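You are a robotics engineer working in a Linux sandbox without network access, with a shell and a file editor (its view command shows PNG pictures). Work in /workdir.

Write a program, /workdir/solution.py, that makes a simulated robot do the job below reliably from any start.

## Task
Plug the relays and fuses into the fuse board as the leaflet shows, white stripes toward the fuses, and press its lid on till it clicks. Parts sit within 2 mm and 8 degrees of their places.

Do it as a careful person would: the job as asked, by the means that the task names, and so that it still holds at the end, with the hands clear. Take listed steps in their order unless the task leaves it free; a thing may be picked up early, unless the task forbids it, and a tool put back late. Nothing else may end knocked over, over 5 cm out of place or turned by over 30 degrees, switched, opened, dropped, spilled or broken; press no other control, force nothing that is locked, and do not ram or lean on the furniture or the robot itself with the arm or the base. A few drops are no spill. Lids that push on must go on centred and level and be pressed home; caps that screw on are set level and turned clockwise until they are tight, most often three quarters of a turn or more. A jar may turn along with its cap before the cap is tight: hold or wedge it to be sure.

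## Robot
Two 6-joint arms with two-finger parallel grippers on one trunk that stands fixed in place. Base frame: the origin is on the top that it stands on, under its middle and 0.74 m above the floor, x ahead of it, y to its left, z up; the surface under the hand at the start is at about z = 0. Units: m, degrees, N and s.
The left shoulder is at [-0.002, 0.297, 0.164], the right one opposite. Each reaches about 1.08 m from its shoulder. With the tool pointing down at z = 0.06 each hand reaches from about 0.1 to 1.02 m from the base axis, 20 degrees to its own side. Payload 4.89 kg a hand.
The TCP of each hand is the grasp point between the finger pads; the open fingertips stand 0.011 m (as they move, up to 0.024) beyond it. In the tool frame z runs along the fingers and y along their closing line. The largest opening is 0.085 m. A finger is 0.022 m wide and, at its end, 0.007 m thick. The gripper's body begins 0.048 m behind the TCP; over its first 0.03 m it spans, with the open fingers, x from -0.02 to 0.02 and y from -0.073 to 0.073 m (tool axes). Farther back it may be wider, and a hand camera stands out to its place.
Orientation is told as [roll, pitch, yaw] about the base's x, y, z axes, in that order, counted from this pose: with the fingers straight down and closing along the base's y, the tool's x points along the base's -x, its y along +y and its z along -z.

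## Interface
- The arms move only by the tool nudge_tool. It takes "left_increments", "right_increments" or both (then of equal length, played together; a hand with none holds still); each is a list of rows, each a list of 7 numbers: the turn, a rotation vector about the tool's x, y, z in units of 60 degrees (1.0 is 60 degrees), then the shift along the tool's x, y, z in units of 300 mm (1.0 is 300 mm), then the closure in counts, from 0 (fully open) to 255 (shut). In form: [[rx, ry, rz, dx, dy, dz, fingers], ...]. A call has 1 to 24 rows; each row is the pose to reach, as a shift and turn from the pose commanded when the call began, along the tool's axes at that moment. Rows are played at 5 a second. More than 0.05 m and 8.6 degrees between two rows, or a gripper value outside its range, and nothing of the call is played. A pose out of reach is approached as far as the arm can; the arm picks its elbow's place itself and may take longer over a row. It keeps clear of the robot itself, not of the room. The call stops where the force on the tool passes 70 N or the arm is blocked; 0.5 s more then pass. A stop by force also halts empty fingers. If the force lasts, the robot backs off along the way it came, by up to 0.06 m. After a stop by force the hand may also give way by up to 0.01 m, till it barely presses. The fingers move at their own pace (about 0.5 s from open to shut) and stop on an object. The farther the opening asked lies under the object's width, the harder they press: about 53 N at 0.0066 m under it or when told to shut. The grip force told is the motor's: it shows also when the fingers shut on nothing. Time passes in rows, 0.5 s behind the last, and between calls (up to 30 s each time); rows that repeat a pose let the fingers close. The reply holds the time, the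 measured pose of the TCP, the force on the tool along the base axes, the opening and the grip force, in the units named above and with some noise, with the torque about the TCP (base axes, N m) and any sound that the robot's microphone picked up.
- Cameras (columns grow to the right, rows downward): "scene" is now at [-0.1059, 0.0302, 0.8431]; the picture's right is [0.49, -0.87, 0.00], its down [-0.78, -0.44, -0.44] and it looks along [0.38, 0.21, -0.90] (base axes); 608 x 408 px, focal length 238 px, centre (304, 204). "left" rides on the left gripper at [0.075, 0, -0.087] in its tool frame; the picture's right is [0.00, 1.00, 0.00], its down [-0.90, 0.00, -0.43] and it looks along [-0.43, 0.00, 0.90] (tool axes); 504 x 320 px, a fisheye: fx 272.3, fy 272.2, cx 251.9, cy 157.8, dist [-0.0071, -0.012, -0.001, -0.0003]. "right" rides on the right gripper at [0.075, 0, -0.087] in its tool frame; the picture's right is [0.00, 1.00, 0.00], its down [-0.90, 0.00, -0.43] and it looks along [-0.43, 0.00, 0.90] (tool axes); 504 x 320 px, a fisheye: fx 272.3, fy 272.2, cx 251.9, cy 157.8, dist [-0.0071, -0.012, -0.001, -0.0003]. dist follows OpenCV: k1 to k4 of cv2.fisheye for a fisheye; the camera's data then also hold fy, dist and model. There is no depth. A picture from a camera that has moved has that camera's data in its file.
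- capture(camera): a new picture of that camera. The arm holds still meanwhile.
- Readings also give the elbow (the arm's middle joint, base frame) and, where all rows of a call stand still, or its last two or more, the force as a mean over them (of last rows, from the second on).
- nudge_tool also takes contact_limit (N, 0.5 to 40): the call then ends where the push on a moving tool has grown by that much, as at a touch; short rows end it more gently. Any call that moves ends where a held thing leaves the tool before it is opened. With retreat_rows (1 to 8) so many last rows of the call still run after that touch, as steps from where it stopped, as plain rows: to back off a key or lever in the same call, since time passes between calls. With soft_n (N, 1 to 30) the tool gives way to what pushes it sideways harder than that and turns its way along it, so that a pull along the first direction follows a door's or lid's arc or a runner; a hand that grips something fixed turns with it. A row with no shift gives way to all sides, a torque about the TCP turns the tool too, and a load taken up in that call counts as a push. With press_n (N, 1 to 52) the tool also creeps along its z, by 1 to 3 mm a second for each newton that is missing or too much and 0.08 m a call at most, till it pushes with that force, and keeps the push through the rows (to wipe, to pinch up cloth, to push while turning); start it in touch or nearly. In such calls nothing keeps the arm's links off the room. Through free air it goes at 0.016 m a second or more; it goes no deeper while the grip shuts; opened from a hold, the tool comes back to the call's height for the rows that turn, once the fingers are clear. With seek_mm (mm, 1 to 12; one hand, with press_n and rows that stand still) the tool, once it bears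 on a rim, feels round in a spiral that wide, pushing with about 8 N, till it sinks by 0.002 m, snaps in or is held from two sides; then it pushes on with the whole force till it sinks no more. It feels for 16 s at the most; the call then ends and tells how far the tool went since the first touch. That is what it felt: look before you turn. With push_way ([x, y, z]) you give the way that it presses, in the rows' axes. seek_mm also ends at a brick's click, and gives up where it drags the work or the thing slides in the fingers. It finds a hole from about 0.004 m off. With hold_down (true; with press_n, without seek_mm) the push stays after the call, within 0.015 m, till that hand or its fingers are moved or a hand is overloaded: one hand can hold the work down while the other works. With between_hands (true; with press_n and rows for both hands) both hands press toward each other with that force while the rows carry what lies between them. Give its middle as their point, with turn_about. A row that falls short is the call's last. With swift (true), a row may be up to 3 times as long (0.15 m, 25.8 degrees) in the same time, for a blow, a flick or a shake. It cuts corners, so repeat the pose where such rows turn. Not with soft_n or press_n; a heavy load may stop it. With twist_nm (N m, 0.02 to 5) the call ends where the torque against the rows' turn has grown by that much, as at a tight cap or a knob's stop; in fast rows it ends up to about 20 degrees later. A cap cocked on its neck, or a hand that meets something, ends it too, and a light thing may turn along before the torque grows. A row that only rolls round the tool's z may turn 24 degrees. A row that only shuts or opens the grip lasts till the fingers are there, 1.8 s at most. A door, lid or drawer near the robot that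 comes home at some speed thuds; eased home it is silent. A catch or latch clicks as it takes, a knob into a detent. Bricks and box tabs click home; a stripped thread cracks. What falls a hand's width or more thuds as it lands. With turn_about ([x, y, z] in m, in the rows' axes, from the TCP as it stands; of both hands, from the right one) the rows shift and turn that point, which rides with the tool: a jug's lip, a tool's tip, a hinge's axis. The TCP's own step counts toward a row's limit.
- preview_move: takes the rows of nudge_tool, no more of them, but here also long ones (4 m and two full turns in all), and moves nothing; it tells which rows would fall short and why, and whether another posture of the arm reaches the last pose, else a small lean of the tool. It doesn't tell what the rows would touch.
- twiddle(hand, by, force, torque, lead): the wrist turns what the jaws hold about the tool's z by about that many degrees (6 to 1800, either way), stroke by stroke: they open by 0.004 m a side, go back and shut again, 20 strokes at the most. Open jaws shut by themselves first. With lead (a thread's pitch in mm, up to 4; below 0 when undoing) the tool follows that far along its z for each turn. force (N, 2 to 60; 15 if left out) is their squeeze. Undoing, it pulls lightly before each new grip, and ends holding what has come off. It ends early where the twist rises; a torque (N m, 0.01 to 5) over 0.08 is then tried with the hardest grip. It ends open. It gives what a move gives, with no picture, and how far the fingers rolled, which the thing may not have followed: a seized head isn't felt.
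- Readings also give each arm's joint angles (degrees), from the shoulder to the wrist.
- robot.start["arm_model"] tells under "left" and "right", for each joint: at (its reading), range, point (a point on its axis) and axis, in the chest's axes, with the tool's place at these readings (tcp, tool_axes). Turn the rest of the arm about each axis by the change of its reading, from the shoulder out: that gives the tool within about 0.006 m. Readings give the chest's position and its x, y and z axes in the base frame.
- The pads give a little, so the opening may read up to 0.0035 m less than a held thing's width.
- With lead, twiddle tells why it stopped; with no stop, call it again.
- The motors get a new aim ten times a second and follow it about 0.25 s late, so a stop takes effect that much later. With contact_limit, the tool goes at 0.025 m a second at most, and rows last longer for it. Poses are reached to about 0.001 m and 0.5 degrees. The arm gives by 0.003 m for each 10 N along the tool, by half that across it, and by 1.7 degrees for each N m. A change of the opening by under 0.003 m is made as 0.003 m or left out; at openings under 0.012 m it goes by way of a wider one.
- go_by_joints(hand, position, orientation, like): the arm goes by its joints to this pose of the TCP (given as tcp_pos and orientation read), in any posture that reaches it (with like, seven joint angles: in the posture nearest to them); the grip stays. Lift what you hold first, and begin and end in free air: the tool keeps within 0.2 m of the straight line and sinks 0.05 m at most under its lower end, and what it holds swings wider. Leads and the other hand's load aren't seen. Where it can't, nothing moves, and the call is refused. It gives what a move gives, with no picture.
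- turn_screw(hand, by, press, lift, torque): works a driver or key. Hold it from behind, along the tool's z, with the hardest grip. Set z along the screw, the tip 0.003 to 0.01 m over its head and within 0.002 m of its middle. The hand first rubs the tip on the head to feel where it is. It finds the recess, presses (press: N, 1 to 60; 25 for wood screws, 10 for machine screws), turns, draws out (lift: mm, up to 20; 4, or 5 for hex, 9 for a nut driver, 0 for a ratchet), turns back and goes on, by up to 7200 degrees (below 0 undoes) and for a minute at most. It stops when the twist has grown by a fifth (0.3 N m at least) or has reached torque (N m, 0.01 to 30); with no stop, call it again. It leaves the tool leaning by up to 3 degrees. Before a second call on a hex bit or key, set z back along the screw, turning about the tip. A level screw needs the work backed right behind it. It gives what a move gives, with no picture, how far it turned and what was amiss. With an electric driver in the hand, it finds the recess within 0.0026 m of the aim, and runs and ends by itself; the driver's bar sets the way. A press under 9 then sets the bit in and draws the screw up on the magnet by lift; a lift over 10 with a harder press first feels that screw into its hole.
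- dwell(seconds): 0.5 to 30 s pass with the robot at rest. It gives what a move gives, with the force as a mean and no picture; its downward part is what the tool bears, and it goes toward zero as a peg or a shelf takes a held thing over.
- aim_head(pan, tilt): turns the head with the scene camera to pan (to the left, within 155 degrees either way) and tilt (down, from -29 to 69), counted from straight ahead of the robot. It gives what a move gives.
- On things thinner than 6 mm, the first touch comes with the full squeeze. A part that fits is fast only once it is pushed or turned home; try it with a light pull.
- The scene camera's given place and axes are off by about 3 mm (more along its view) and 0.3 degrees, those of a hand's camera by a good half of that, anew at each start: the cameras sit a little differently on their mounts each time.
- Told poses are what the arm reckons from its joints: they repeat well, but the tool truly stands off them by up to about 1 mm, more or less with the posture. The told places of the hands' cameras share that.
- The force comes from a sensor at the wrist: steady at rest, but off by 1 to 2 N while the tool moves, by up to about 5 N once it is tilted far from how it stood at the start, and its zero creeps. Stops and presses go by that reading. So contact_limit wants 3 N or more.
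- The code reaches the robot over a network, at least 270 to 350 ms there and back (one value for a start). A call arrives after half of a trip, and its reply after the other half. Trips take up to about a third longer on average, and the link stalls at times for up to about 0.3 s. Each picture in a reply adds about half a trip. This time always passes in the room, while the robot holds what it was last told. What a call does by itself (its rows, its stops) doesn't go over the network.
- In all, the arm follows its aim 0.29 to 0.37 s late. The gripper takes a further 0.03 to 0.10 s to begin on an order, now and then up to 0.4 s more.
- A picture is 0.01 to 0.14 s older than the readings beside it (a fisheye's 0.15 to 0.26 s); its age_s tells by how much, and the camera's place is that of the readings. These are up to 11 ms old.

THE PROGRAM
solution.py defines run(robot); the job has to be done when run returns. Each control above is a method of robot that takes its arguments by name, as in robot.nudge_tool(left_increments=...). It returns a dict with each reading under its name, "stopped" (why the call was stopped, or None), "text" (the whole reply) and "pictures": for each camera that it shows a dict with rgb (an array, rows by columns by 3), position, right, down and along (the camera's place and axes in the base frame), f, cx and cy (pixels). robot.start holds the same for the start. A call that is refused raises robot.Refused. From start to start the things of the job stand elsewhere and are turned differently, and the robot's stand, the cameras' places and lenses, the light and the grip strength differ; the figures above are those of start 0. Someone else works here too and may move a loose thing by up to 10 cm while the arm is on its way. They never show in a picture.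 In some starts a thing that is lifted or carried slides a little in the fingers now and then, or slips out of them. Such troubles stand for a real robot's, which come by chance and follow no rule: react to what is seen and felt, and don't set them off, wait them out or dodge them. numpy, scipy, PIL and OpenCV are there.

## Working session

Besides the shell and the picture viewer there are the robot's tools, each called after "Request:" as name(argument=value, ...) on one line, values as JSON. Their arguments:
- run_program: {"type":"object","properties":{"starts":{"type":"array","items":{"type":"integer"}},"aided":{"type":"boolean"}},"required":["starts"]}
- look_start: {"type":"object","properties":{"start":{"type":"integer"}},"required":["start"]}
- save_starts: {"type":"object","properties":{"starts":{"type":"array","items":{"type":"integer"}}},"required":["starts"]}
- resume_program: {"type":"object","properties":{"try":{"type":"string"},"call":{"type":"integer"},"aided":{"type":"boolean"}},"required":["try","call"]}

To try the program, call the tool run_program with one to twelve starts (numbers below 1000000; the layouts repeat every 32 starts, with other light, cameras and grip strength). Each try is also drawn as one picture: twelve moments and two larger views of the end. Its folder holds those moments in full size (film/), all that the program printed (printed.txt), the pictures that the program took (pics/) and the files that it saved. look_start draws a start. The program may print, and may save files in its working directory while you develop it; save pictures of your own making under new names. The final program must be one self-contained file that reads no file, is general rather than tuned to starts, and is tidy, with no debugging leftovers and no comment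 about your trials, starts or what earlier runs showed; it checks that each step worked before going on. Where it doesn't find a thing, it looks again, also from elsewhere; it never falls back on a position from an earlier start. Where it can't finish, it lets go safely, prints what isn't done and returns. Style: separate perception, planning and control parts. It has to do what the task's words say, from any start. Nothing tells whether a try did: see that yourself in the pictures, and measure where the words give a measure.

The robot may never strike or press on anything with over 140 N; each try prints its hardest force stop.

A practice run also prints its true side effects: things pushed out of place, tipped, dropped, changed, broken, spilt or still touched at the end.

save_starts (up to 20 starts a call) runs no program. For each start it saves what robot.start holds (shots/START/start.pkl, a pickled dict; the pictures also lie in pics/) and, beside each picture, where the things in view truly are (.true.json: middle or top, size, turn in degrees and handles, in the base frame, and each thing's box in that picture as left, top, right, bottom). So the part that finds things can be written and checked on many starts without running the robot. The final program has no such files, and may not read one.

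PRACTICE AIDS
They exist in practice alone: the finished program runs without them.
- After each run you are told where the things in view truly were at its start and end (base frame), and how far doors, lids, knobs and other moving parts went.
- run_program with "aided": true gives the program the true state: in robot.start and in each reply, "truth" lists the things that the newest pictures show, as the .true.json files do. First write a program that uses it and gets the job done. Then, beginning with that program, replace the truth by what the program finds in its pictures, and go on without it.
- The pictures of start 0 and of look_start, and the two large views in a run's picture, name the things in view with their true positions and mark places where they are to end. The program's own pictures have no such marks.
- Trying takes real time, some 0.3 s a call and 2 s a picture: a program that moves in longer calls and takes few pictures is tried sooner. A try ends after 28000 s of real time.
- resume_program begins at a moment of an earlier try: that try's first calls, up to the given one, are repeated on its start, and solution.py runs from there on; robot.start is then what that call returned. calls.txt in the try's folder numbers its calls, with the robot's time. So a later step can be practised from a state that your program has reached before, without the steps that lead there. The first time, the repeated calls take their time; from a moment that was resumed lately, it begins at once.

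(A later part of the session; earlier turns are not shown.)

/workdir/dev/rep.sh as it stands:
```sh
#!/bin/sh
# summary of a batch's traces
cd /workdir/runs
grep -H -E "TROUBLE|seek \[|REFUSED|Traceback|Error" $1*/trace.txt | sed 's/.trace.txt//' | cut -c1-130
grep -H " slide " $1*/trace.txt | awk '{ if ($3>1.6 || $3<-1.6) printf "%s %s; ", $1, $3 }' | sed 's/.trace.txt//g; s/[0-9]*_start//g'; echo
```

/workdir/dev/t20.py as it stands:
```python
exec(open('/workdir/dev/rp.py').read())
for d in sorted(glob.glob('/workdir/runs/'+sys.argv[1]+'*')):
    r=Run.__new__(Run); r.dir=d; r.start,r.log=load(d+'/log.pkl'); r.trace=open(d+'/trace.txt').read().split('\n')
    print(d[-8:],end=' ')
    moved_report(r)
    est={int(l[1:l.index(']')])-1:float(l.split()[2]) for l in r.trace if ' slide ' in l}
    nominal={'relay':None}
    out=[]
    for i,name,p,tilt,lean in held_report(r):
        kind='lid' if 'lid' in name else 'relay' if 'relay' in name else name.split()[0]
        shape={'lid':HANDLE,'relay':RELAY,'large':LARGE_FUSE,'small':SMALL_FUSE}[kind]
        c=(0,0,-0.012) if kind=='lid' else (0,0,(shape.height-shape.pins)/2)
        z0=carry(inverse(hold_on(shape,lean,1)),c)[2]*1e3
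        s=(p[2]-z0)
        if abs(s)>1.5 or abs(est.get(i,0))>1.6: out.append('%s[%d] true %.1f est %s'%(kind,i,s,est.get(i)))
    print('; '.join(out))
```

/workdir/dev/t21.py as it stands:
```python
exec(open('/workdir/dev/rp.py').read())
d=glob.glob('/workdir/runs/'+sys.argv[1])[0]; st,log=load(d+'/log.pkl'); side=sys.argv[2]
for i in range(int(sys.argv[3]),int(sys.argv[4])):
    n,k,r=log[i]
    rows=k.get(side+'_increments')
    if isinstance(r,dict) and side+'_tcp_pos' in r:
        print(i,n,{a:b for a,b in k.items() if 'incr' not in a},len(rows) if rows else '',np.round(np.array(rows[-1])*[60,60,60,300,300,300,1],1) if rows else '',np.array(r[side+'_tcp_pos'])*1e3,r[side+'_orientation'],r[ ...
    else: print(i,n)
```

Request:
run_program(starts=[78,79,80,81,82,83,96,97,98,99,100,101], aided=true)

```text
start 78: the program ran to its end; ended at 585 s after 308 calls; force stops 0; side effects: none; picture: runs/027_start78/film.png
truly, at the start (base frame, m): large blue fuse middle [0.041, -0.192, 0.022], turned -123.0 degrees; large yellow fuse middle [0.112, -0.192, 0.022], turned -123.0 degrees; large red fuse middle [0.082, -0.128, 0.022], turned -123.0 degrees; large orange fuse middle [0.061, -0.16, 0.022], turned -123.0 degrees; small blue fuse middle [0.132, -0.16, 0.021], turned -123.0 degrees; black relay middle [0.062, 0.211, 0.026], turned -87.0 degrees; grey relay middle [0.119, 0.274, 0.026], turned -87.0 degrees; black relay middle [0.122, 0.214, 0.026], turned -87.0 degrees; clear lid middle [0.263, 0.232, 0.032], turned -83.0 degrees; fuse board leaflet middle [0.481, 0.005, 0.133], turned -82.0 degrees
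truly, at the end (base frame, m): large blue fuse middle [0.157, 0.072, 0.045], turned -90.0 degrees; large yellow fuse middle [0.157, 0.049, 0.045], turned -90.0 degrees; large red fuse middle [0.157, 0.026, 0.044], turned -90.0 degrees; large green fuse middle [0.157, 0.003, 0.044], turned -90.0 degrees; large orange fuse middle [0.157, -0.02, 0.045], turned -90.0 degrees; small yellow fuse middle [0.157, -0.041, 0.043], turned -90.0 degrees; small red fuse middle [0.157, -0.06, 0.043], turned -90.0 degrees; small blue fuse middle [0.157, -0.079, 0.043], turned -90.0 degrees; black relay middle [0.207, 0.066, 0.048], turned -90.0 degrees; grey relay middle [0.207, 0.022, 0.048], turned -90.0 degrees; green relay middle [0.207, -0.022, 0.048], turned -90.0 degrees; black relay middle [0.207, -0.066, 0.048], turned -90.0 degrees; clear lid middle [0.18, 0.0, 0.064], turned -90.0 degrees

start 79: the program ran to its end; ended at 595 s after 316 calls; force stops 0; side effects: none; picture: runs/027_start79/film.png
truly, at the start (base frame, m): large blue fuse middle [0.09, -0.257, 0.022], turned -100.0 degrees; large yellow fuse middle [0.156, -0.231, 0.022], turned -100.0 degrees; large red fuse middle [0.104, -0.183, 0.022], turned -100.0 degrees; large green fuse middle [0.143, -0.305, 0.022], turned -100.0 degrees; large orange fuse middle [0.097, -0.22, 0.022], turned -100.0 degrees; small yellow fuse middle [0.149, -0.268, 0.021], turned -100.0 degrees; small red fuse middle [0.083, -0.295, 0.021], turned -100.0 degrees; small blue fuse middle [0.163, -0.193, 0.021], turned -100.0 degrees; black relay middle [0.04, 0.128, 0.026], turned -84.0 degrees; grey relay middle [0.093, 0.194, 0.026], turned -84.0 degrees; green relay middle [0.033, 0.188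, 0.026], turned -84.0 degrees; black relay middle [0.099, 0.134, 0.026], turned -84.0 degrees; clear lid middle [0.313, 0.267, 0.032], turned -107.0 degrees; fuse board leaflet middle [0.398, -0.088, 0.133], turned -104.0 degrees; fuse block middle [0.123, -0.244, 0.009], turned -100.0 degrees
truly, at the end (base frame, m): large blue fuse middle [0.157, 0.072, 0.045], turned -90.0 degrees; large yellow fuse middle [0.157, 0.049, 0.044], turned -90.0 degrees; large red fuse middle [0.157, 0.026, 0.045], turned -90.0 degrees; large green fuse middle [0.157, 0.003, 0.044], turned -90.0 degrees; large orange fuse middle [0.157, -0.02, 0.044], turned -90.0 degrees; small yellow fuse middle [0.157, -0.041, 0.043], turned -90.0 degrees; small red fuse middle [0.157, -0.06, 0.043], turned -90.0 degrees; small blue fuse middle [0.157, -0.079, 0.043], turned -90.0 degrees; black relay middle [0.207, 0.066, 0.048], turned -90.0 degrees; grey relay middle [0.207, 0.022, 0.048], turned -90.0 degrees; green relay middle [0.207, -0.022, 0.048], turned -90.0 degrees; black relay middle [0.207, -0.066, 0.048], turned -90.0 degrees; clear lid middle [0.18, 0.0, 0.064], turned -90.0 degrees

start 80: the program ran to its end; ended at 572 s after 306 calls; force stops 0; side effects: none; picture: runs/027_start80/film.png
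truly, at the start (base frame, m): large blue fuse middle [0.054, -0.215, 0.022], turned -74.0 degrees; large yellow fuse middle [0.102, -0.162, 0.022], turned -74.0 degrees; large red fuse middle [0.034, -0.142, 0.022], turned -74.0 degrees; large green fuse middle [0.122, -0.236, 0.022], turned -74.0 degrees; large orange fuse middle [0.044, -0.179, 0.022], turned -74.0 degrees; small yellow fuse middle [0.112, -0.199, 0.021], turned -74.0 degrees; small blue fuse middle [0.091, -0.126, 0.021], turned -74.0 degrees; black relay middle [0.014, 0.174, 0.026], turned -103.0 degrees; grey relay middle [0.086, 0.219, 0.026], turned -103.0 degrees; green relay middle [0.027, 0.232, 0.026], turned -103.0 degrees; black relay middle [0.072, 0.161, 0.026], turned -103.0 degrees; clear lid middle [0.211, 0.245, 0.032], turned -96.0 degrees; fuse board leaflet middle [0.47, 0.132, 0.133], turned -93.0 degrees
truly, at the end (base frame, m): large blue fuse middle [0.157, 0.072, 0.044], turned -90.0 degrees; large yellow fuse middle [0.157, 0.049, 0.045], turned -90.0 degrees; large red fuse middle [0.157, 0.026, 0.045], turned -90.0 degrees; large green fuse middle [0.157, 0.003, 0.045], turned -90.0 degrees; large orange fuse middle [0.157, -0.02, 0.044], turned -90.0 degrees; small yellow fuse middle [0.157, -0.041, 0.043], turned -90.0 degrees; small red fuse middle [0.157, -0.06, 0.043], turned -90.0 degrees; small blue fuse middle [0.157, -0.079, 0.043], turned -90.0 degrees; black relay middle [0.207, 0.066, 0.048], turned -90.0 degrees; grey relay middle [0.207, 0.022, 0.048], turned -90.0 degrees; green relay middle [0.207, -0.022, 0.048], turned -90.0 degrees; black relay middle [0.207, -0.066, 0.048], turned -90.0 degrees; clear lid middle [0.18, 0.0, 0.064], turned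 -90.0 degrees

start 81: the program ran to its end; ended at 582 s after 308 calls; force stops 0; side effects: none; picture: runs/027_start81/film.png
truly, at the start (base frame, m): large blue fuse middle [0.054, -0.21, 0.022], turned -57.0 degrees; large yellow fuse middle [0.084, -0.146, 0.022], turned -57.0 degrees; large red fuse middle [0.013, -0.147, 0.022], turned -57.0 degrees; large green fuse middle [0.125, -0.21, 0.022], turned -57.0 degrees; large orange fuse middle [0.033, -0.178, 0.022], turned -57.0 degrees; small yellow fuse middle [0.104, -0.178, 0.021], turned -57.0 degrees; small red fuse middle [0.075, -0.242, 0.021], turned -57.0 degrees; small blue fuse middle [0.063, -0.114, 0.021], turned -57.0 degrees; black relay middle [0.047, 0.127, 0.026], turned -105.0 degrees; grey relay middle [0.121, 0.169, 0.026], turned -105.0 degrees; green relay middle [0.063, 0.185, 0.026], turned -105.0 degrees; black relay middle [0.105, 0.111, 0.026], turned -105.0 degrees; clear lid middle [0.249, 0.204, 0.032], turned -84.0 degrees; fuse board leaflet middle [0.476, -0.071, 0.133], turned -87.0 degrees
truly, at the end (base frame, m): large blue fuse middle [0.157, 0.022, 0.045], turned -90.0 degrees; large yellow fuse middle [0.157, -0.001, 0.044], turned -90.0 degrees; large red fuse middle [0.157, -0.024, 0.045], turned -90.0 degrees; large green fuse middle [0.157, -0.047, 0.044], turned -90.0 degrees; large orange fuse middle [0.157, -0.07, 0.045], turned -90.0 degrees; small yellow fuse middle [0.157, -0.091, 0.043], turned -90.0 degrees; small red fuse middle [0.157, -0.11, 0.043], turned -90.0 degrees; small blue fuse middle [0.157, -0.129, 0.043], turned -90.0 degrees; black relay middle [0.207, 0.016, 0.048], turned -90.0 degrees; grey relay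 middle [0.207, -0.028, 0.048], turned -90.0 degrees; green relay middle [0.207, -0.072, 0.048], turned -90.0 degrees; black relay middle [0.207, -0.116, 0.048], turned -90.0 degrees; clear lid middle [0.18, -0.05, 0.064], turned -90.0 degrees

start 82: the program ran to its end; ended at 671 s after 337 calls; force stops 0; side effects: none; picture: runs/027_start82/film.png
truly, at the start (base frame, m): large blue fuse middle [0.171, -0.28, 0.022], turned -104.0 degrees; large yellow fuse middle [0.239, -0.257, 0.022], turned -104.0 degrees; large red fuse middle [0.189, -0.206, 0.022], turned -104.0 degrees; large green fuse middle [0.221, -0.331, 0.022], turned -104.0 degrees; large orange fuse middle [0.18, -0.243, 0.022], turned -104.0 degrees; small yellow fuse middle [0.23, -0.294, 0.021], turned -104.0 degrees; small red fuse middle [0.162, -0.317, 0.021], turned -104.0 degrees; small blue fuse middle [0.247, -0.22, 0.021], turned -104.0 degrees; black relay middle [0.079, 0.212, 0.026], turned -70.0 degrees; grey relay middle [0.114, 0.289, 0.026], turned -70.0 degrees; green relay middle [0.058, 0.268, 0.026], turned -70.0 degrees; black relay middle [0.135, 0.233, 0.026], turned -70.0 degrees; clear lid middle [0.255, 0.217, 0.032], turned -95.0 degrees; fuse board leaflet middle [0.487, 0.091, 0.133], turned -102.0 degrees; fuse block middle [0.205, -0.268, 0.009], turned -104.0 degrees
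truly, at the end (base frame, m): large blue fuse middle [0.157, 0.072, 0.044], turned -90.0 degrees; large yellow fuse middle [0.157, 0.049, 0.044], turned -90.0 degrees; large red fuse middle [0.157, 0.026, 0.044], turned -90.0 degrees; large green fuse middle [0.157, 0.003, 0.045], turned -90.0 degrees; large orange fuse middle [0.157, -0.02, 0.044], turned -90.0 degrees; small yellow fuse middle [0.157, -0.041, 0.043], turned -90.0 degrees; small red fuse middle [0.157, -0.06, 0.043], turned -90.0 degrees; small blue fuse middle [0.157, -0.079, 0.043], turned -90.0 degrees; black relay middle [0.207, 0.066, 0.048], turned -90.0 degrees; grey relay middle [0.207, 0.022, 0.048], turned -90.0 degrees; green relay middle [0.207, -0.022, 0.048], turned -90.0 degrees; black relay middle [0.207, -0.066, 0.048], turned -90.0 degrees; clear lid middle [0.18, 0.0, 0.064], turned -90.0 degrees

start 83: the program ran to its end; ended at 712 s after 358 calls; force stops 0; side effects: none; picture: runs/027_start83/film.png
truly, at the start (base frame, m): large yellow fuse middle [0.087, -0.219, 0.022], turned -90.0 degrees; large red fuse middle [0.027, -0.182, 0.022], turned -90.0 degrees; large orange fuse middle [0.027, -0.22, 0.022], turned -90.0 degrees; black relay middle [0.049, 0.214, 0.026], turned -73.0 degrees; grey relay middle [0.089, 0.289, 0.026], turned -73.0 degrees; green relay middle [0.031, 0.271, 0.026], turned -73.0 degrees; black relay middle [0.106, 0.231, 0.026], turned -73.0 degrees; clear lid middle [0.222, 0.215, 0.032], turned -94.0 degrees; fuse board leaflet middle [0.427, 0.074, 0.133], turned -90.0 degrees; fuse block middle [0.057, -0.238, 0.009], turned -90.0 degrees
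truly, at the end (base frame, m): large blue fuse middle [0.157, 0.072, 0.044], turned -90.0 degrees; large yellow fuse middle [0.157, 0.049, 0.044], turned -90.0 degrees; large red fuse middle [0.157, 0.026, 0.044], turned -90.0 degrees; large green fuse middle [0.157, 0.003, 0.044], turned -90.0 degrees; large orange fuse middle [0.157, -0.02, 0.044], turned -90.0 degrees; small yellow fuse middle [0.157, -0.041, 0.043], turned -90.0 degrees; small red fuse middle [0.157, -0.06, 0.043], turned -90.0 degrees; small blue fuse middle [0.157, -0.079, 0.043], turned -90.0 degrees; black relay middle [0.207, 0.066, 0.048], turned -90.0 degrees; grey relay middle [0.207, 0.022, 0.048], turned -90.0 degrees; green relay middle [0.207, -0.022, 0.048], turned -90.0 degrees; black relay middle [0.207, -0.066, 0.048], turned -90.0 degrees; clear lid middle [0.18, 0.0, 0.064], turned -90.0 degrees

start 96: the program ran to its end; ended at 591 s after 311 calls; force stops 0; side effects: none; picture: runs/027_start96/film.png
truly, at the start (base frame, m): large blue fuse middle [0.055, -0.226, 0.022], turned -101.0 degrees; large yellow fuse middle [0.121, -0.2, 0.022], turned -101.0 degrees; large red fuse middle [0.069, -0.151, 0.022], turned -101.0 degrees; large green fuse middle [0.107, -0.274, 0.022], turned -101.0 degrees; large orange fuse middle [0.062, -0.189, 0.022], turned -101.0 degrees; small yellow fuse middle [0.114, -0.237, 0.021], turned -101.0 degrees; small blue fuse middle [0.128, -0.162, 0.021], turned -101.0 degrees; black relay middle [0.007, 0.144, 0.026], turned -112.0 degrees; grey relay middle [0.085, 0.178, 0.026], turned -112.0 degrees; green relay middle [0.03, 0.2, 0.026], turned -112.0 degrees; black relay middle [0.063, 0.122, 0.026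], turned -112.0 degrees; clear lid middle [0.227, 0.295, 0.032], turned -69.0 degrees; fuse board leaflet middle [0.484, -0.039, 0.133], turned -84.0 degrees
truly, at the end (base frame, m): large blue fuse middle [0.157, 0.072, 0.045], turned -90.0 degrees; large yellow fuse middle [0.157, 0.049, 0.044], turned -90.0 degrees; large red fuse middle [0.157, 0.026, 0.044], turned -90.0 degrees; large green fuse middle [0.157, 0.003, 0.044], turned -90.0 degrees; large orange fuse middle [0.157, -0.02, 0.045], turned -90.0 degrees; small yellow fuse middle [0.157, -0.041, 0.043], turned -90.0 degrees; small red fuse middle [0.157, -0.06, 0.043], turned -90.0 degrees; small blue fuse middle [0.157, -0.079, 0.043], turned -90.0 degrees; black relay middle [0.207, -0.066, 0.048], turned -90.0 degrees; grey relay middle [0.207, 0.022, 0.048], turned -90.0 degrees; green relay middle [0.207, -0.022, 0.048], turned -90.0 degrees; black relay middle [0.207, 0.066, 0.048], turned -90.0 degrees; clear lid middle [0.18, 0.0, 0.064], turned -90.0 degrees

start 97: the program ran to its end; ended at 581 s after 306 calls; force stops 0; side effects: none; picture: runs/027_start97/film.png
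truly, at the start (base frame, m): large blue fuse middle [0.207, -0.232, 0.022], turned -83.0 degrees; large yellow fuse middle [0.262, -0.187, 0.022], turned -83.0 degrees; large red fuse middle [0.198, -0.157, 0.022], turned -83.0 degrees; large green fuse middle [0.272, -0.262, 0.022], turned -83.0 degrees; large orange fuse middle [0.202, -0.194, 0.022], turned -83.0 degrees; small yellow fuse middle [0.267, -0.224, 0.021], turned -83.0 degrees; small red fuse middle [0.212, -0.27, 0.021], turned -83.0 degrees; small blue fuse middle [0.257, -0.149, 0.021], turned -83.0 degrees; black relay middle [0.01, 0.169, 0.026], turned -87.0 degrees; grey relay middle [0.067, 0.232, 0.026], turned -87.0 degrees; green relay middle [0.007, 0.229, 0.026], turned -87.0 degrees; black relay middle [0.07, 0.172, 0.026], turned -87.0 degrees; clear lid middle [0.212, 0.261, 0.032], turned -68.0 degrees; fuse board leaflet middle [0.463, -0.025, 0.133], turned -103.0 degrees; fuse block middle [0.235, -0.209, 0.009], turned -83.0 degrees
truly, at the end (base frame, m): large blue fuse middle [0.157, 0.072, 0.044], turned -90.0 degrees; large yellow fuse middle [0.157, 0.049, 0.045], turned -90.0 degrees; large red fuse middle [0.157, 0.026, 0.044], turned -90.0 degrees; large green fuse middle [0.157, 0.003, 0.045], turned -90.0 degrees; large orange fuse middle [0.157, -0.02, 0.044], turned -90.0 degrees; small yellow fuse middle [0.157, -0.041, 0.043], turned -90.0 degrees; small red fuse middle [0.157, -0.06, 0.043], turned -90.0 degrees; small blue fuse middle [0.157, -0.079, 0.043], turned -90.0 degrees; black relay middle [0.207, 0.066, 0.048], turned -90.0 degrees; grey relay middle [0.207, 0.022, 0.048], turned -90.0 degrees; green relay middle [0.207, -0.022, 0.048], turned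 -90.0 degrees; black relay middle [0.207, -0.066, 0.048], turned -90.0 degrees; clear lid middle [0.18, 0.0, 0.064], turned -90.0 degrees

start 98: the program ran to its end; ended at 591 s after 317 calls; force stops 0; side effects: none; picture: runs/027_start98/film.png
truly, at the start (base frame, m): large blue fuse middle [0.012, -0.172, 0.022], turned -100.0 degrees; large yellow fuse middle [0.078, -0.145, 0.022], turned -100.0 degrees; large green fuse middle [0.065, -0.22, 0.022], turned -100.0 degrees; large orange fuse middle [0.019, -0.135, 0.022], turned -100.0 degrees; small yellow fuse middle [0.072, -0.182, 0.021], turned -100.0 degrees; small blue fuse middle [0.084, -0.107, 0.021], turned -100.0 degrees; black relay middle [0.078, 0.106, 0.026], turned -88.0 degrees; grey relay middle [0.136, 0.168, 0.026], turned -88.0 degrees; green relay middle [0.076, 0.166, 0.026], turned -88.0 degrees; black relay middle [0.138, 0.108, 0.026], turned -88.0 degrees; clear lid middle [0.334, 0.184, 0.032], turned -93.0 degrees; fuse board leaflet middle [0.407, -0.148, 0.133], turned -94.0 degrees
truly, at the end (base frame, m): large blue fuse middle [0.157, 0.022, 0.044], turned -90.0 degrees; large yellow fuse middle [0.157, -0.001, 0.044], turned -90.0 degrees; large red fuse middle [0.157, -0.024, 0.045], turned -90.0 degrees; large green fuse middle [0.157, -0.047, 0.045], turned -90.0 degrees; large orange fuse middle [0.157, -0.07, 0.044], turned -90.0 degrees; small yellow fuse middle [0.157, -0.091, 0.043], turned -90.0 degrees; small red fuse middle [0.157, -0.11, 0.043], turned -90.0 degrees; small blue fuse middle [0.157, -0.129, 0.043], turned -90.0 degrees; black relay middle [0.207, 0.016, 0.048], turned -90.0 degrees; grey relay middle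 [0.207, -0.028, 0.048], turned -90.0 degrees; green relay middle [0.207, -0.072, 0.048], turned -90.0 degrees; black relay middle [0.207, -0.116, 0.048], turned -90.0 degrees; clear lid middle [0.18, -0.05, 0.064], turned -90.0 degrees

start 99: the program ran to its end; ended at 580 s after 305 calls; force stops 0; side effects: none; picture: runs/027_start99/film.png
truly, at the start (base frame, m): large blue fuse middle [0.226, -0.232, 0.022], turned -73.0 degrees; large yellow fuse middle [0.272, -0.179, 0.022], turned -73.0 degrees; large red fuse middle [0.204, -0.16, 0.022], turned -73.0 degrees; large green fuse middle [0.294, -0.251, 0.022], turned -73.0 degrees; large orange fuse middle [0.215, -0.196, 0.022], turned -73.0 degrees; small yellow fuse middle [0.283, -0.215, 0.021], turned -73.0 degrees; small red fuse middle [0.237, -0.269, 0.021], turned -73.0 degrees; small blue fuse middle [0.261, -0.142, 0.021], turned -73.0 degrees; black relay middle [0.007, 0.2, 0.026], turned -97.0 degrees; grey relay middle [0.074, 0.252, 0.026], turned -97.0 degrees; green relay middle [0.014, 0.26, 0.026], turned -97.0 degrees; black relay middle [0.066, 0.193, 0.026], turned -97.0 degrees; clear lid middle [0.231, 0.229, 0.032], turned -88.0 degrees; fuse board leaflet middle [0.466, 0.042, 0.133], turned -85.0 degrees; fuse block middle [0.249, -0.206, 0.009], turned -73.0 degrees
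truly, at the end (base frame, m): large blue fuse middle [0.157, 0.072, 0.044], turned -90.0 degrees; large yellow fuse middle [0.157, 0.049, 0.044], turned -90.0 degrees; large red fuse middle [0.157, 0.026, 0.045], turned -90.0 degrees; large green fuse middle [0.157, 0.003, 0.045], turned -90.0 degrees; large orange fuse middle [0.157, -0.02, 0.045], turned -90.0 degrees; small yellow fuse middle [0.157, -0.041, 0.043], turned -90.0 degrees; small red fuse middle [0.157, -0.06, 0.043], turned -90.0 degrees; small blue fuse middle [0.157, -0.079, 0.043], turned -90.0 degrees; black relay middle [0.207, 0.066, 0.048], turned -90.0 degrees; grey relay middle [0.207, 0.022, 0.048], turned -90.0 degrees; green relay middle [0.207, -0.022, 0.048], turned -90.0 degrees; black relay middle [0.207, -0.066, 0.048], turned -90.0 degrees; clear lid middle [0.18, 0.0, 0.064], turned -90.0 degrees

start 100: the program ran to its end; ended at 578 s after 302 calls; force stops 0; side effects: none; picture: runs/027_start100/film.png
truly, at the start (base frame, m): large blue fuse middle [0.026, -0.198, 0.022], turned -108.0 degrees; large yellow fuse middle [0.095, -0.181, 0.022], turned -108.0 degrees; large red fuse middle [0.05, -0.126, 0.022], turned -108.0 degrees; large green fuse middle [0.071, -0.253, 0.022], turned -108.0 degrees; large orange fuse middle [0.038, -0.162, 0.022], turned -108.0 degrees; small yellow fuse middle [0.083, -0.217, 0.021], turned -108.0 degrees; small blue fuse middle [0.107, -0.145, 0.021], turned -108.0 degrees; black relay middle [0.047, 0.125, 0.026], turned -86.0 degrees; grey relay middle [0.102, 0.189, 0.026], turned -86.0 degrees; green relay middle [0.042, 0.185, 0.026], turned -86.0 degrees; black relay middle [0.107, 0.129,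 0.026], turned -86.0 degrees; clear lid middle [0.286, 0.224, 0.032], turned -97.0 degrees; fuse board leaflet middle [0.501, -0.096, 0.133], turned -82.0 degrees
truly, at the end (base frame, m): large blue fuse middle [0.157, 0.072, 0.044], turned -90.0 degrees; large yellow fuse middle [0.157, 0.049, 0.044], turned -90.0 degrees; large red fuse middle [0.157, 0.026, 0.045], turned -90.0 degrees; large green fuse middle [0.157, 0.003, 0.045], turned -90.0 degrees; large orange fuse middle [0.157, -0.02, 0.044], turned -90.0 degrees; small yellow fuse middle [0.157, -0.041, 0.043], turned -90.0 degrees; small red fuse middle [0.157, -0.06, 0.043], turned -90.0 degrees; small blue fuse middle [0.157, -0.079, 0.043], turned -90.0 degrees; black relay middle [0.207, 0.066, 0.048], turned -90.0 degrees; grey relay middle [0.207, 0.022, 0.048], turned -90.0 degrees; green relay middle [0.207, -0.022, 0.048], turned -90.0 degrees; black relay middle [0.207, -0.066, 0.048], turned -90.0 degrees; clear lid middle [0.18, 0.0, 0.064], turned -90.0 degrees

start 101: the program ran to its end; ended at 608 s after 305 calls; force stops 0; side effects: none; picture: runs/027_start101/film.png
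truly, at the start (base frame, m): large blue fuse middle [0.043, -0.202, 0.022], turned -127.0 degrees; large yellow fuse middle [0.114, -0.208, 0.022], turned -127.0 degrees; large red fuse middle [0.09, -0.142, 0.022], turned -127.0 degrees; large green fuse middle [0.068, -0.269, 0.022], turned -127.0 degrees; large orange fuse middle [0.066, -0.172, 0.022], turned -127.0 degrees; small yellow fuse middle [0.091, -0.239, 0.021], turned -127.0 degrees; small blue fuse middle [0.137, -0.178, 0.021], turned -127.0 degrees; black relay middle [0.017, 0.198, 0.026], turned -113.0 degrees; grey relay middle [0.096, 0.23, 0.026], turned -113.0 degrees; green relay middle [0.041, 0.253, 0.026], turned -113.0 degrees; black relay middle [0.072, 0.174, 0.026], turned -113.0 degrees; clear lid middle [0.228, 0.231, 0.032], turned -89.0 degrees; fuse board leaflet middle [0.457, 0.031, 0.133], turned -100.0 degrees
truly, at the end (base frame, m): large blue fuse middle [0.157, 0.072, 0.044], turned -90.0 degrees; large yellow fuse middle [0.157, 0.049, 0.045], turned -90.0 degrees; large red fuse middle [0.157, 0.026, 0.044], turned -90.0 degrees; large green fuse middle [0.157, 0.003, 0.045], turned -90.0 degrees; large orange fuse middle [0.157, -0.02, 0.044], turned -90.0 degrees; small yellow fuse middle [0.157, -0.041, 0.043], turned -90.0 degrees; small red fuse middle [0.157, -0.06, 0.043], turned -90.0 degrees; small blue fuse middle [0.157, -0.079, 0.043], turned -90.0 degrees; black relay middle [0.207, 0.066, 0.048], turned -90.0 degrees; grey relay middle [0.207, 0.022, 0.048], turned -90.0 degrees; green relay middle [0.207, -0.022, 0.048], turned -90.0 degrees; black relay middle [0.207, -0.066, 0.048], turned -90.0 degrees; clear lid middle [0.18, 0.0, 0.064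], turned -90.0 degrees
```

```bash
cd /workdir && dev/rep.sh 027; python dev/t20.py 027 2>&1 | cut -c1-260; cat runs/027_*/printed.txt | head
```

```text
027_start78:[232] seek [157.7 -81.1  66.9] [-0.55  0.91 10.84] True
027_start82:[297] TROUBLE the right arm did not get there: stopped in row 5 (right hand): the held thing left the tool; the comman
027_start83:[4] TROUBLE the right arm did not get there: stopped in row 11 (right hand): the arm was blocked; the commanded pose i
027_start83:[10] TROUBLE the right arm did not get there: stopped in row 2 (right hand): the arm was blocked; the commanded pose i
027_start83:[16] TROUBLE the right arm did not get there: stopped in row 3 (right hand): the arm was blocked; the commanded pose i
027_start83:[95] seek [207.4  24.8  73. ] [-0.2  -0.85 11.77] True
027_start83:[320] seek [156.1 -42.1  67.1] [-0.36  0.8   9.87] True
101:[263] 2.000; 79:[138] 2.500; 80:[92] 2.500; 80:[152] 2.000; 82:[56] 3.000; 82:[75] 2.000; 82:[193] 2.500; 82:[230] 2.500; 82:[326] -2.000; 83:[90] 2.500; 96:[54] 2.000; 96:[142] 3.500; 96:[178] 3.000; 97:[155] 3.500; 98:[75] 2.000; 
start100   moved 48 clear lid (array([0.286, 0.224, 0.032]), -97.0, 44) [0.353 0.255 0.032] -97.0

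start101 small[262] true 1.3 est 2.0
_start78 
_start79 large[137] true 2.3 est 2.5
_start80 relay[91] true 2.4 est 2.5; large[151] true 1.5 est 2.0
_start81 
_start82   moved 301 clear lid (array([0.255, 0.217, 0.032]), -95.0, 291) [0.245 0.215 0.034] -91.0
relay[55] true 4.4 est 3.0; relay[74] true 2.7 est 2.0; large[192] true 2.4 est 2.5; small[229] true 1.6 est 2.5; lid[325] true -0.9 est -2.0
_start83 relay[89] true -1.1 est 2.5
_start96 relay[53] true 2.9 est 2.0; large[141] true 2.6 est 3.5; large[177] true 1.3 est 3.0
_start97 large[154] true 2.1 est 3.5
_start98 relay[74] true 1.8 est 2.0
_start99 
```

```bash
cd /workdir && sed -n '/step the lid/,$p' runs/027_start82/trace.txt | cut -c1-330 | grep -v "sweep\|box"; python dev/t21.py 027_start82 right 288 302 | cut -c1-250; echo; head -40 runs/027_start83/trace.txt | cut -c1-330| grep -v "sweep\|box"; python dev/t21.py 027_start83 right 0 24 | cut -c1-250
```

```text
[280] step the lid
[288] locate [256.51 215.72] -4.649 0.768
[289] hold lid 0.0000 90.000
[292] measure lid [-0.36 -0.09  0.   -0.    0.   -0.12] 0.906 0.780
[293] settle [ 0.24 -0.04  0.2 ]
[297] REPLY nudge_tool stopped in row 5 (right hand): the held thing left the tool; the commanded pose is now the measured one ['stopped in row 5 (right hand): the held thing left the tool; the commanded pose is now the measured one']
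[297] TROUBLE the right arm did not get there: stopped in row 5 (right hand): the held thing left the tool; the commanded pose is now the measured one
[310] measure lid [ 1.34 -0.7   1.    0.    0.    0.18] 0.262 0.190
[316] locate [246.29 213.55] -0.771 0.667
[317] hold lid 0.0000 90.000
[320] measure lid [-0.24  1.51  0.   -0.   -0.    0.21] 0.588 0.718
[321] settle [ 0.27  0.07 -0.2 ]
[326] slide -2.000 0.561
[327] settle [-0.55 -0.16  0.19]
[328] push 12 -4.200 [-0.5   1.05 -0.5 ] False
[329] push 18 0.700 [-4.26 -6.23 18.53] True
[330] push 28 0.700 [-5.51 -8.64 29.47] True
[334] measure lid [-0.17  0.02  0.    0.    0.    0.29] 0.652 0.560
[334] step parking the arm
real 1746 s
288 preview_move
289 nudge_tool {} 3 [  0.   0.   0.   0.   0.   0. 189.] [249.1 232.5 144.6] [0.0, 0.0, 115.0] [-0.1, 0.0, 0.5] 0.022 
290 nudge_tool {} 6 [ -0.    0.   29.6  17.7   0.3  46.7 189. ] [256.4 215.4  97.5] [0.1, 0.0, 85.3] [-0.7, -0.1, 0.5] 0.022 
291 capture
292 nudge_tool {'contact_limit': 6} 3 [  0.    0.    0.1  -0.    0.3  26.  189. ] [255.9 215.7  71.3] [0.1, 0.0, 85.3] [-0.7, -0.2, 0.5] 0.022 
293 nudge_tool {} 3 [  0.   0.   0.   0.   0.   0. 255.] [255.8 215.7  71.4] [0.1, 0.0, 85.3] [-0.5, 0.2, 0.2] 0.0099 
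294 nudge_tool {} 4 [  0.   0.   0.   0.   0.  -8. 255.] [256.  215.5  79.3] [0.1, 0.0, 85.3] [-0.6, -0.1, -1.2] 0.0099 
295 preview_move
296 nudge_tool {} 11 [ -0.1   0.1  -4.6 221.4  57.3 -66.8 255. ] [234.9 138.3 169.3] [-0.1, -0.2, 86.8] [-0.3, 0.4, 0.2] 0.0 stopped in row 5 (right hand): the held thing left the tool; the commanded pose is now the measured one
297 preview_move
298 nudge_tool {} 13 [   0.1    0.2   86.8   97.4  -40.5 -110.2  255. ] [269.4  38.6 279.7] [0.0, 0.0, 0.0] [-0.5, 0.6, -0.3] 0.0 
299 nudge_tool {} 22 [   0.     0.    -0.   343.7 -193.  -423.2  255. ] [ -74.  -154.7  703. ] [-0.1, 0.0, 0.0] [0.2, 0.0, -0.3] 0.0 
300 aim_head {'pan': 20, 'tilt': 62}   [ -74.  -154.6  703. ] [-0.1, 0.0, 0.0] [0.3, 0.1, -0.3] 0.0 
301 capture

[0] step the job
[4] REPLY nudge_tool stopped in row 11 (right hand): the arm was blocked; the commanded pose is now the measured one ['stops so far: 1', 'stopped in row 11 (right hand): the arm was blocked; the commanded pose is now the measured one']
[4] TROUBLE the right arm did not get there: stopped in row 11 (right hand): the arm was blocked; the commanded pose is now the measured one
[5] REPLY aim_head None ['stops so far: 1']
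[7] REPLY nudge_tool None ['stops so far: 1']
[8] REPLY nudge_tool None ['stops so far: 1']
[9] REPLY nudge_tool None ['stops so far: 1']
[10] REPLY nudge_tool stopped in row 2 (right hand): the arm was blocked; the commanded pose is now the measured one ['stops so far: 2', 'stopped in row 2 (right hand): the arm was blocked; the commanded pose is now the measured one']
[10] TROUBLE the right arm did not get there: stopped in row 2 (right hand): the arm was blocked; the commanded pose is now the measured one
[11] REPLY aim_head None ['stops so far: 2']
[13] REPLY nudge_tool None ['stops so far: 2']
[14] REPLY nudge_tool None ['stops so far: 2']
[15] REPLY nudge_tool None ['stops so far: 2']
[16] REPLY nudge_tool stopped in row 3 (right hand): the arm was blocked; the commanded pose is now the measured one ['hardest press of base, trunk or arm so far: 67 N', 'stops so far: 3', 'stopped in row 3 (right hand): the arm was blocked; the commanded pose is now the measured one']
[16] TROUBLE the right arm did not get there: stopped in row 3 (right hand): the arm was blocked; the commanded pose is now the measured one
[17] REPLY nudge_tool None ['hardest press of base, trunk or arm so far: 67 N', 'stops so far: 3']
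0 nudge_tool {}   [ 268.3 -391.4  334.8] [0.0, 0.0, 0.0] [0.2, -0.1, 0.2] 0.0853 
1 nudge_tool {}   [ 268.3 -391.4  334.8] [0.0, 0.0, 0.0] [-0.1, 0.2, 0.0] 0.0853 
2 nudge_tool {} 4 [  0.    0.    0.    0.    0.  -85.1   0. ] [ 268.3 -391.3  419.4] [0.0, 0.0, 0.0] [0.0, 0.3, -0.5] 0.0853 
3 nudge_tool {} 24 [   0.    -0.    -0.   171.7  266.8 -282.5    0. ] [ 338.2 -434.7  669.7] [-0.3, -0.5, 0.0] [-0.2, -0.1, -0.5] 0.0853 stopped in row 11 (right hand): the arm was blocked; the commanded pose is now the measured one
4 aim_head {'pan': 20, 'tilt': 62}   [ 338.1 -434.6  669.4] [-0.3, -0.5, 0.0] [-0.2, -0.3, -0.1] 0.0853 
5 capture
6 nudge_tool {}   [ 338.1 -434.6  669.4] [-0.3, -0.5, 0.0] [0.1, -0.3, -0.3] 0.0853 
7 nudge_tool {}   [ 338.  -434.6  669.4] [-0.3, -0.5, 0.0] [-0.2, 0.3, -0.3] 0.0853 
8 nudge_tool {} 3 [0. 0. 0. 0. 0. 0. 0.] [ 338.1 -434.6  669.4] [-0.3, -0.5, 0.0] [-0.2, -0.1, -0.6] 0.0853 
9 nudge_tool {} 21 [ -0.3   0.5  -0.  411.9 280.2 -37.8   0. ] [ 338.9 -434.7  671.1] [-0.4, -0.6, 0.0] [0.6, 0.1, -0.2] 0.0853 stopped in row 2 (right hand): the arm was blocked; the commanded pose is now the measured one
10 aim_head {'pan': -20, 'tilt': 62}   [ 338.8 -434.7  671.2] [-0.4, -0.5, 0.0] [0.6, 0.0, -0.5] 0.0853 
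11 capture
12 nudge_tool {}   [ 338.8 -434.7  671.2] [-0.4, -0.5, 0.0] [0.4, 0.1, -0.4] 0.0853 
13 nudge_tool {}   [ 338.8 -434.7  671.2] [-0.4, -0.5, 0.0] [0.6, 0.1, -0.5] 0.0853 
14 nudge_tool {} 3 [0. 0. 0. 0. 0. 0. 0.] [ 338.8 -434.7  671.2] [-0.4, -0.5, 0.0] [0.1, 0.1, -0.3] 0.0853 
15 nudge_tool {} 21 [ -0.4   0.6  -0.  412.6 280.2 -37.2   0. ] [ 344.  -424.1  691.7] [-0.7, -1.0, 0.2] [-0.2, -0.3, 0.1] 0.0853 stopped in row 3 (right hand): the arm was blocked; the commanded pose is now the measured one
16 nudge_tool {}   [ 344.  -424.1  691.7] [-0.7, -1.0, 0.2] [0.1, -0.2, -0.3] 0.0853 
17 preview_move
18 nudge_tool {}   [ 344.1 -424.1  691.7] [-0.7, -1.0, 0.2] [0.1, -0.4, 0.1] 0.0853 
19 capture
20 preview_move
21 nudge_tool {}   [ 344.  -424.   691.7] [-0.7, -1.0, 0.2] [0.0, -0.3, -0.1] 0.0853 
22 nudge_tool {}   [ 344.  -424.1  691.7] [-0.6, -1.0, 0.2] [0.2, -0.2, 0.0] 0.0853 
23 nudge_tool {} 24 [ -0.7   1.    0.2  76.2 471.1 369.4   0. ] [272.2  41.9 315. ] [-0.1, 0.1, 0.1] [0.0, 0.3, 1.0] 0.0853 
```

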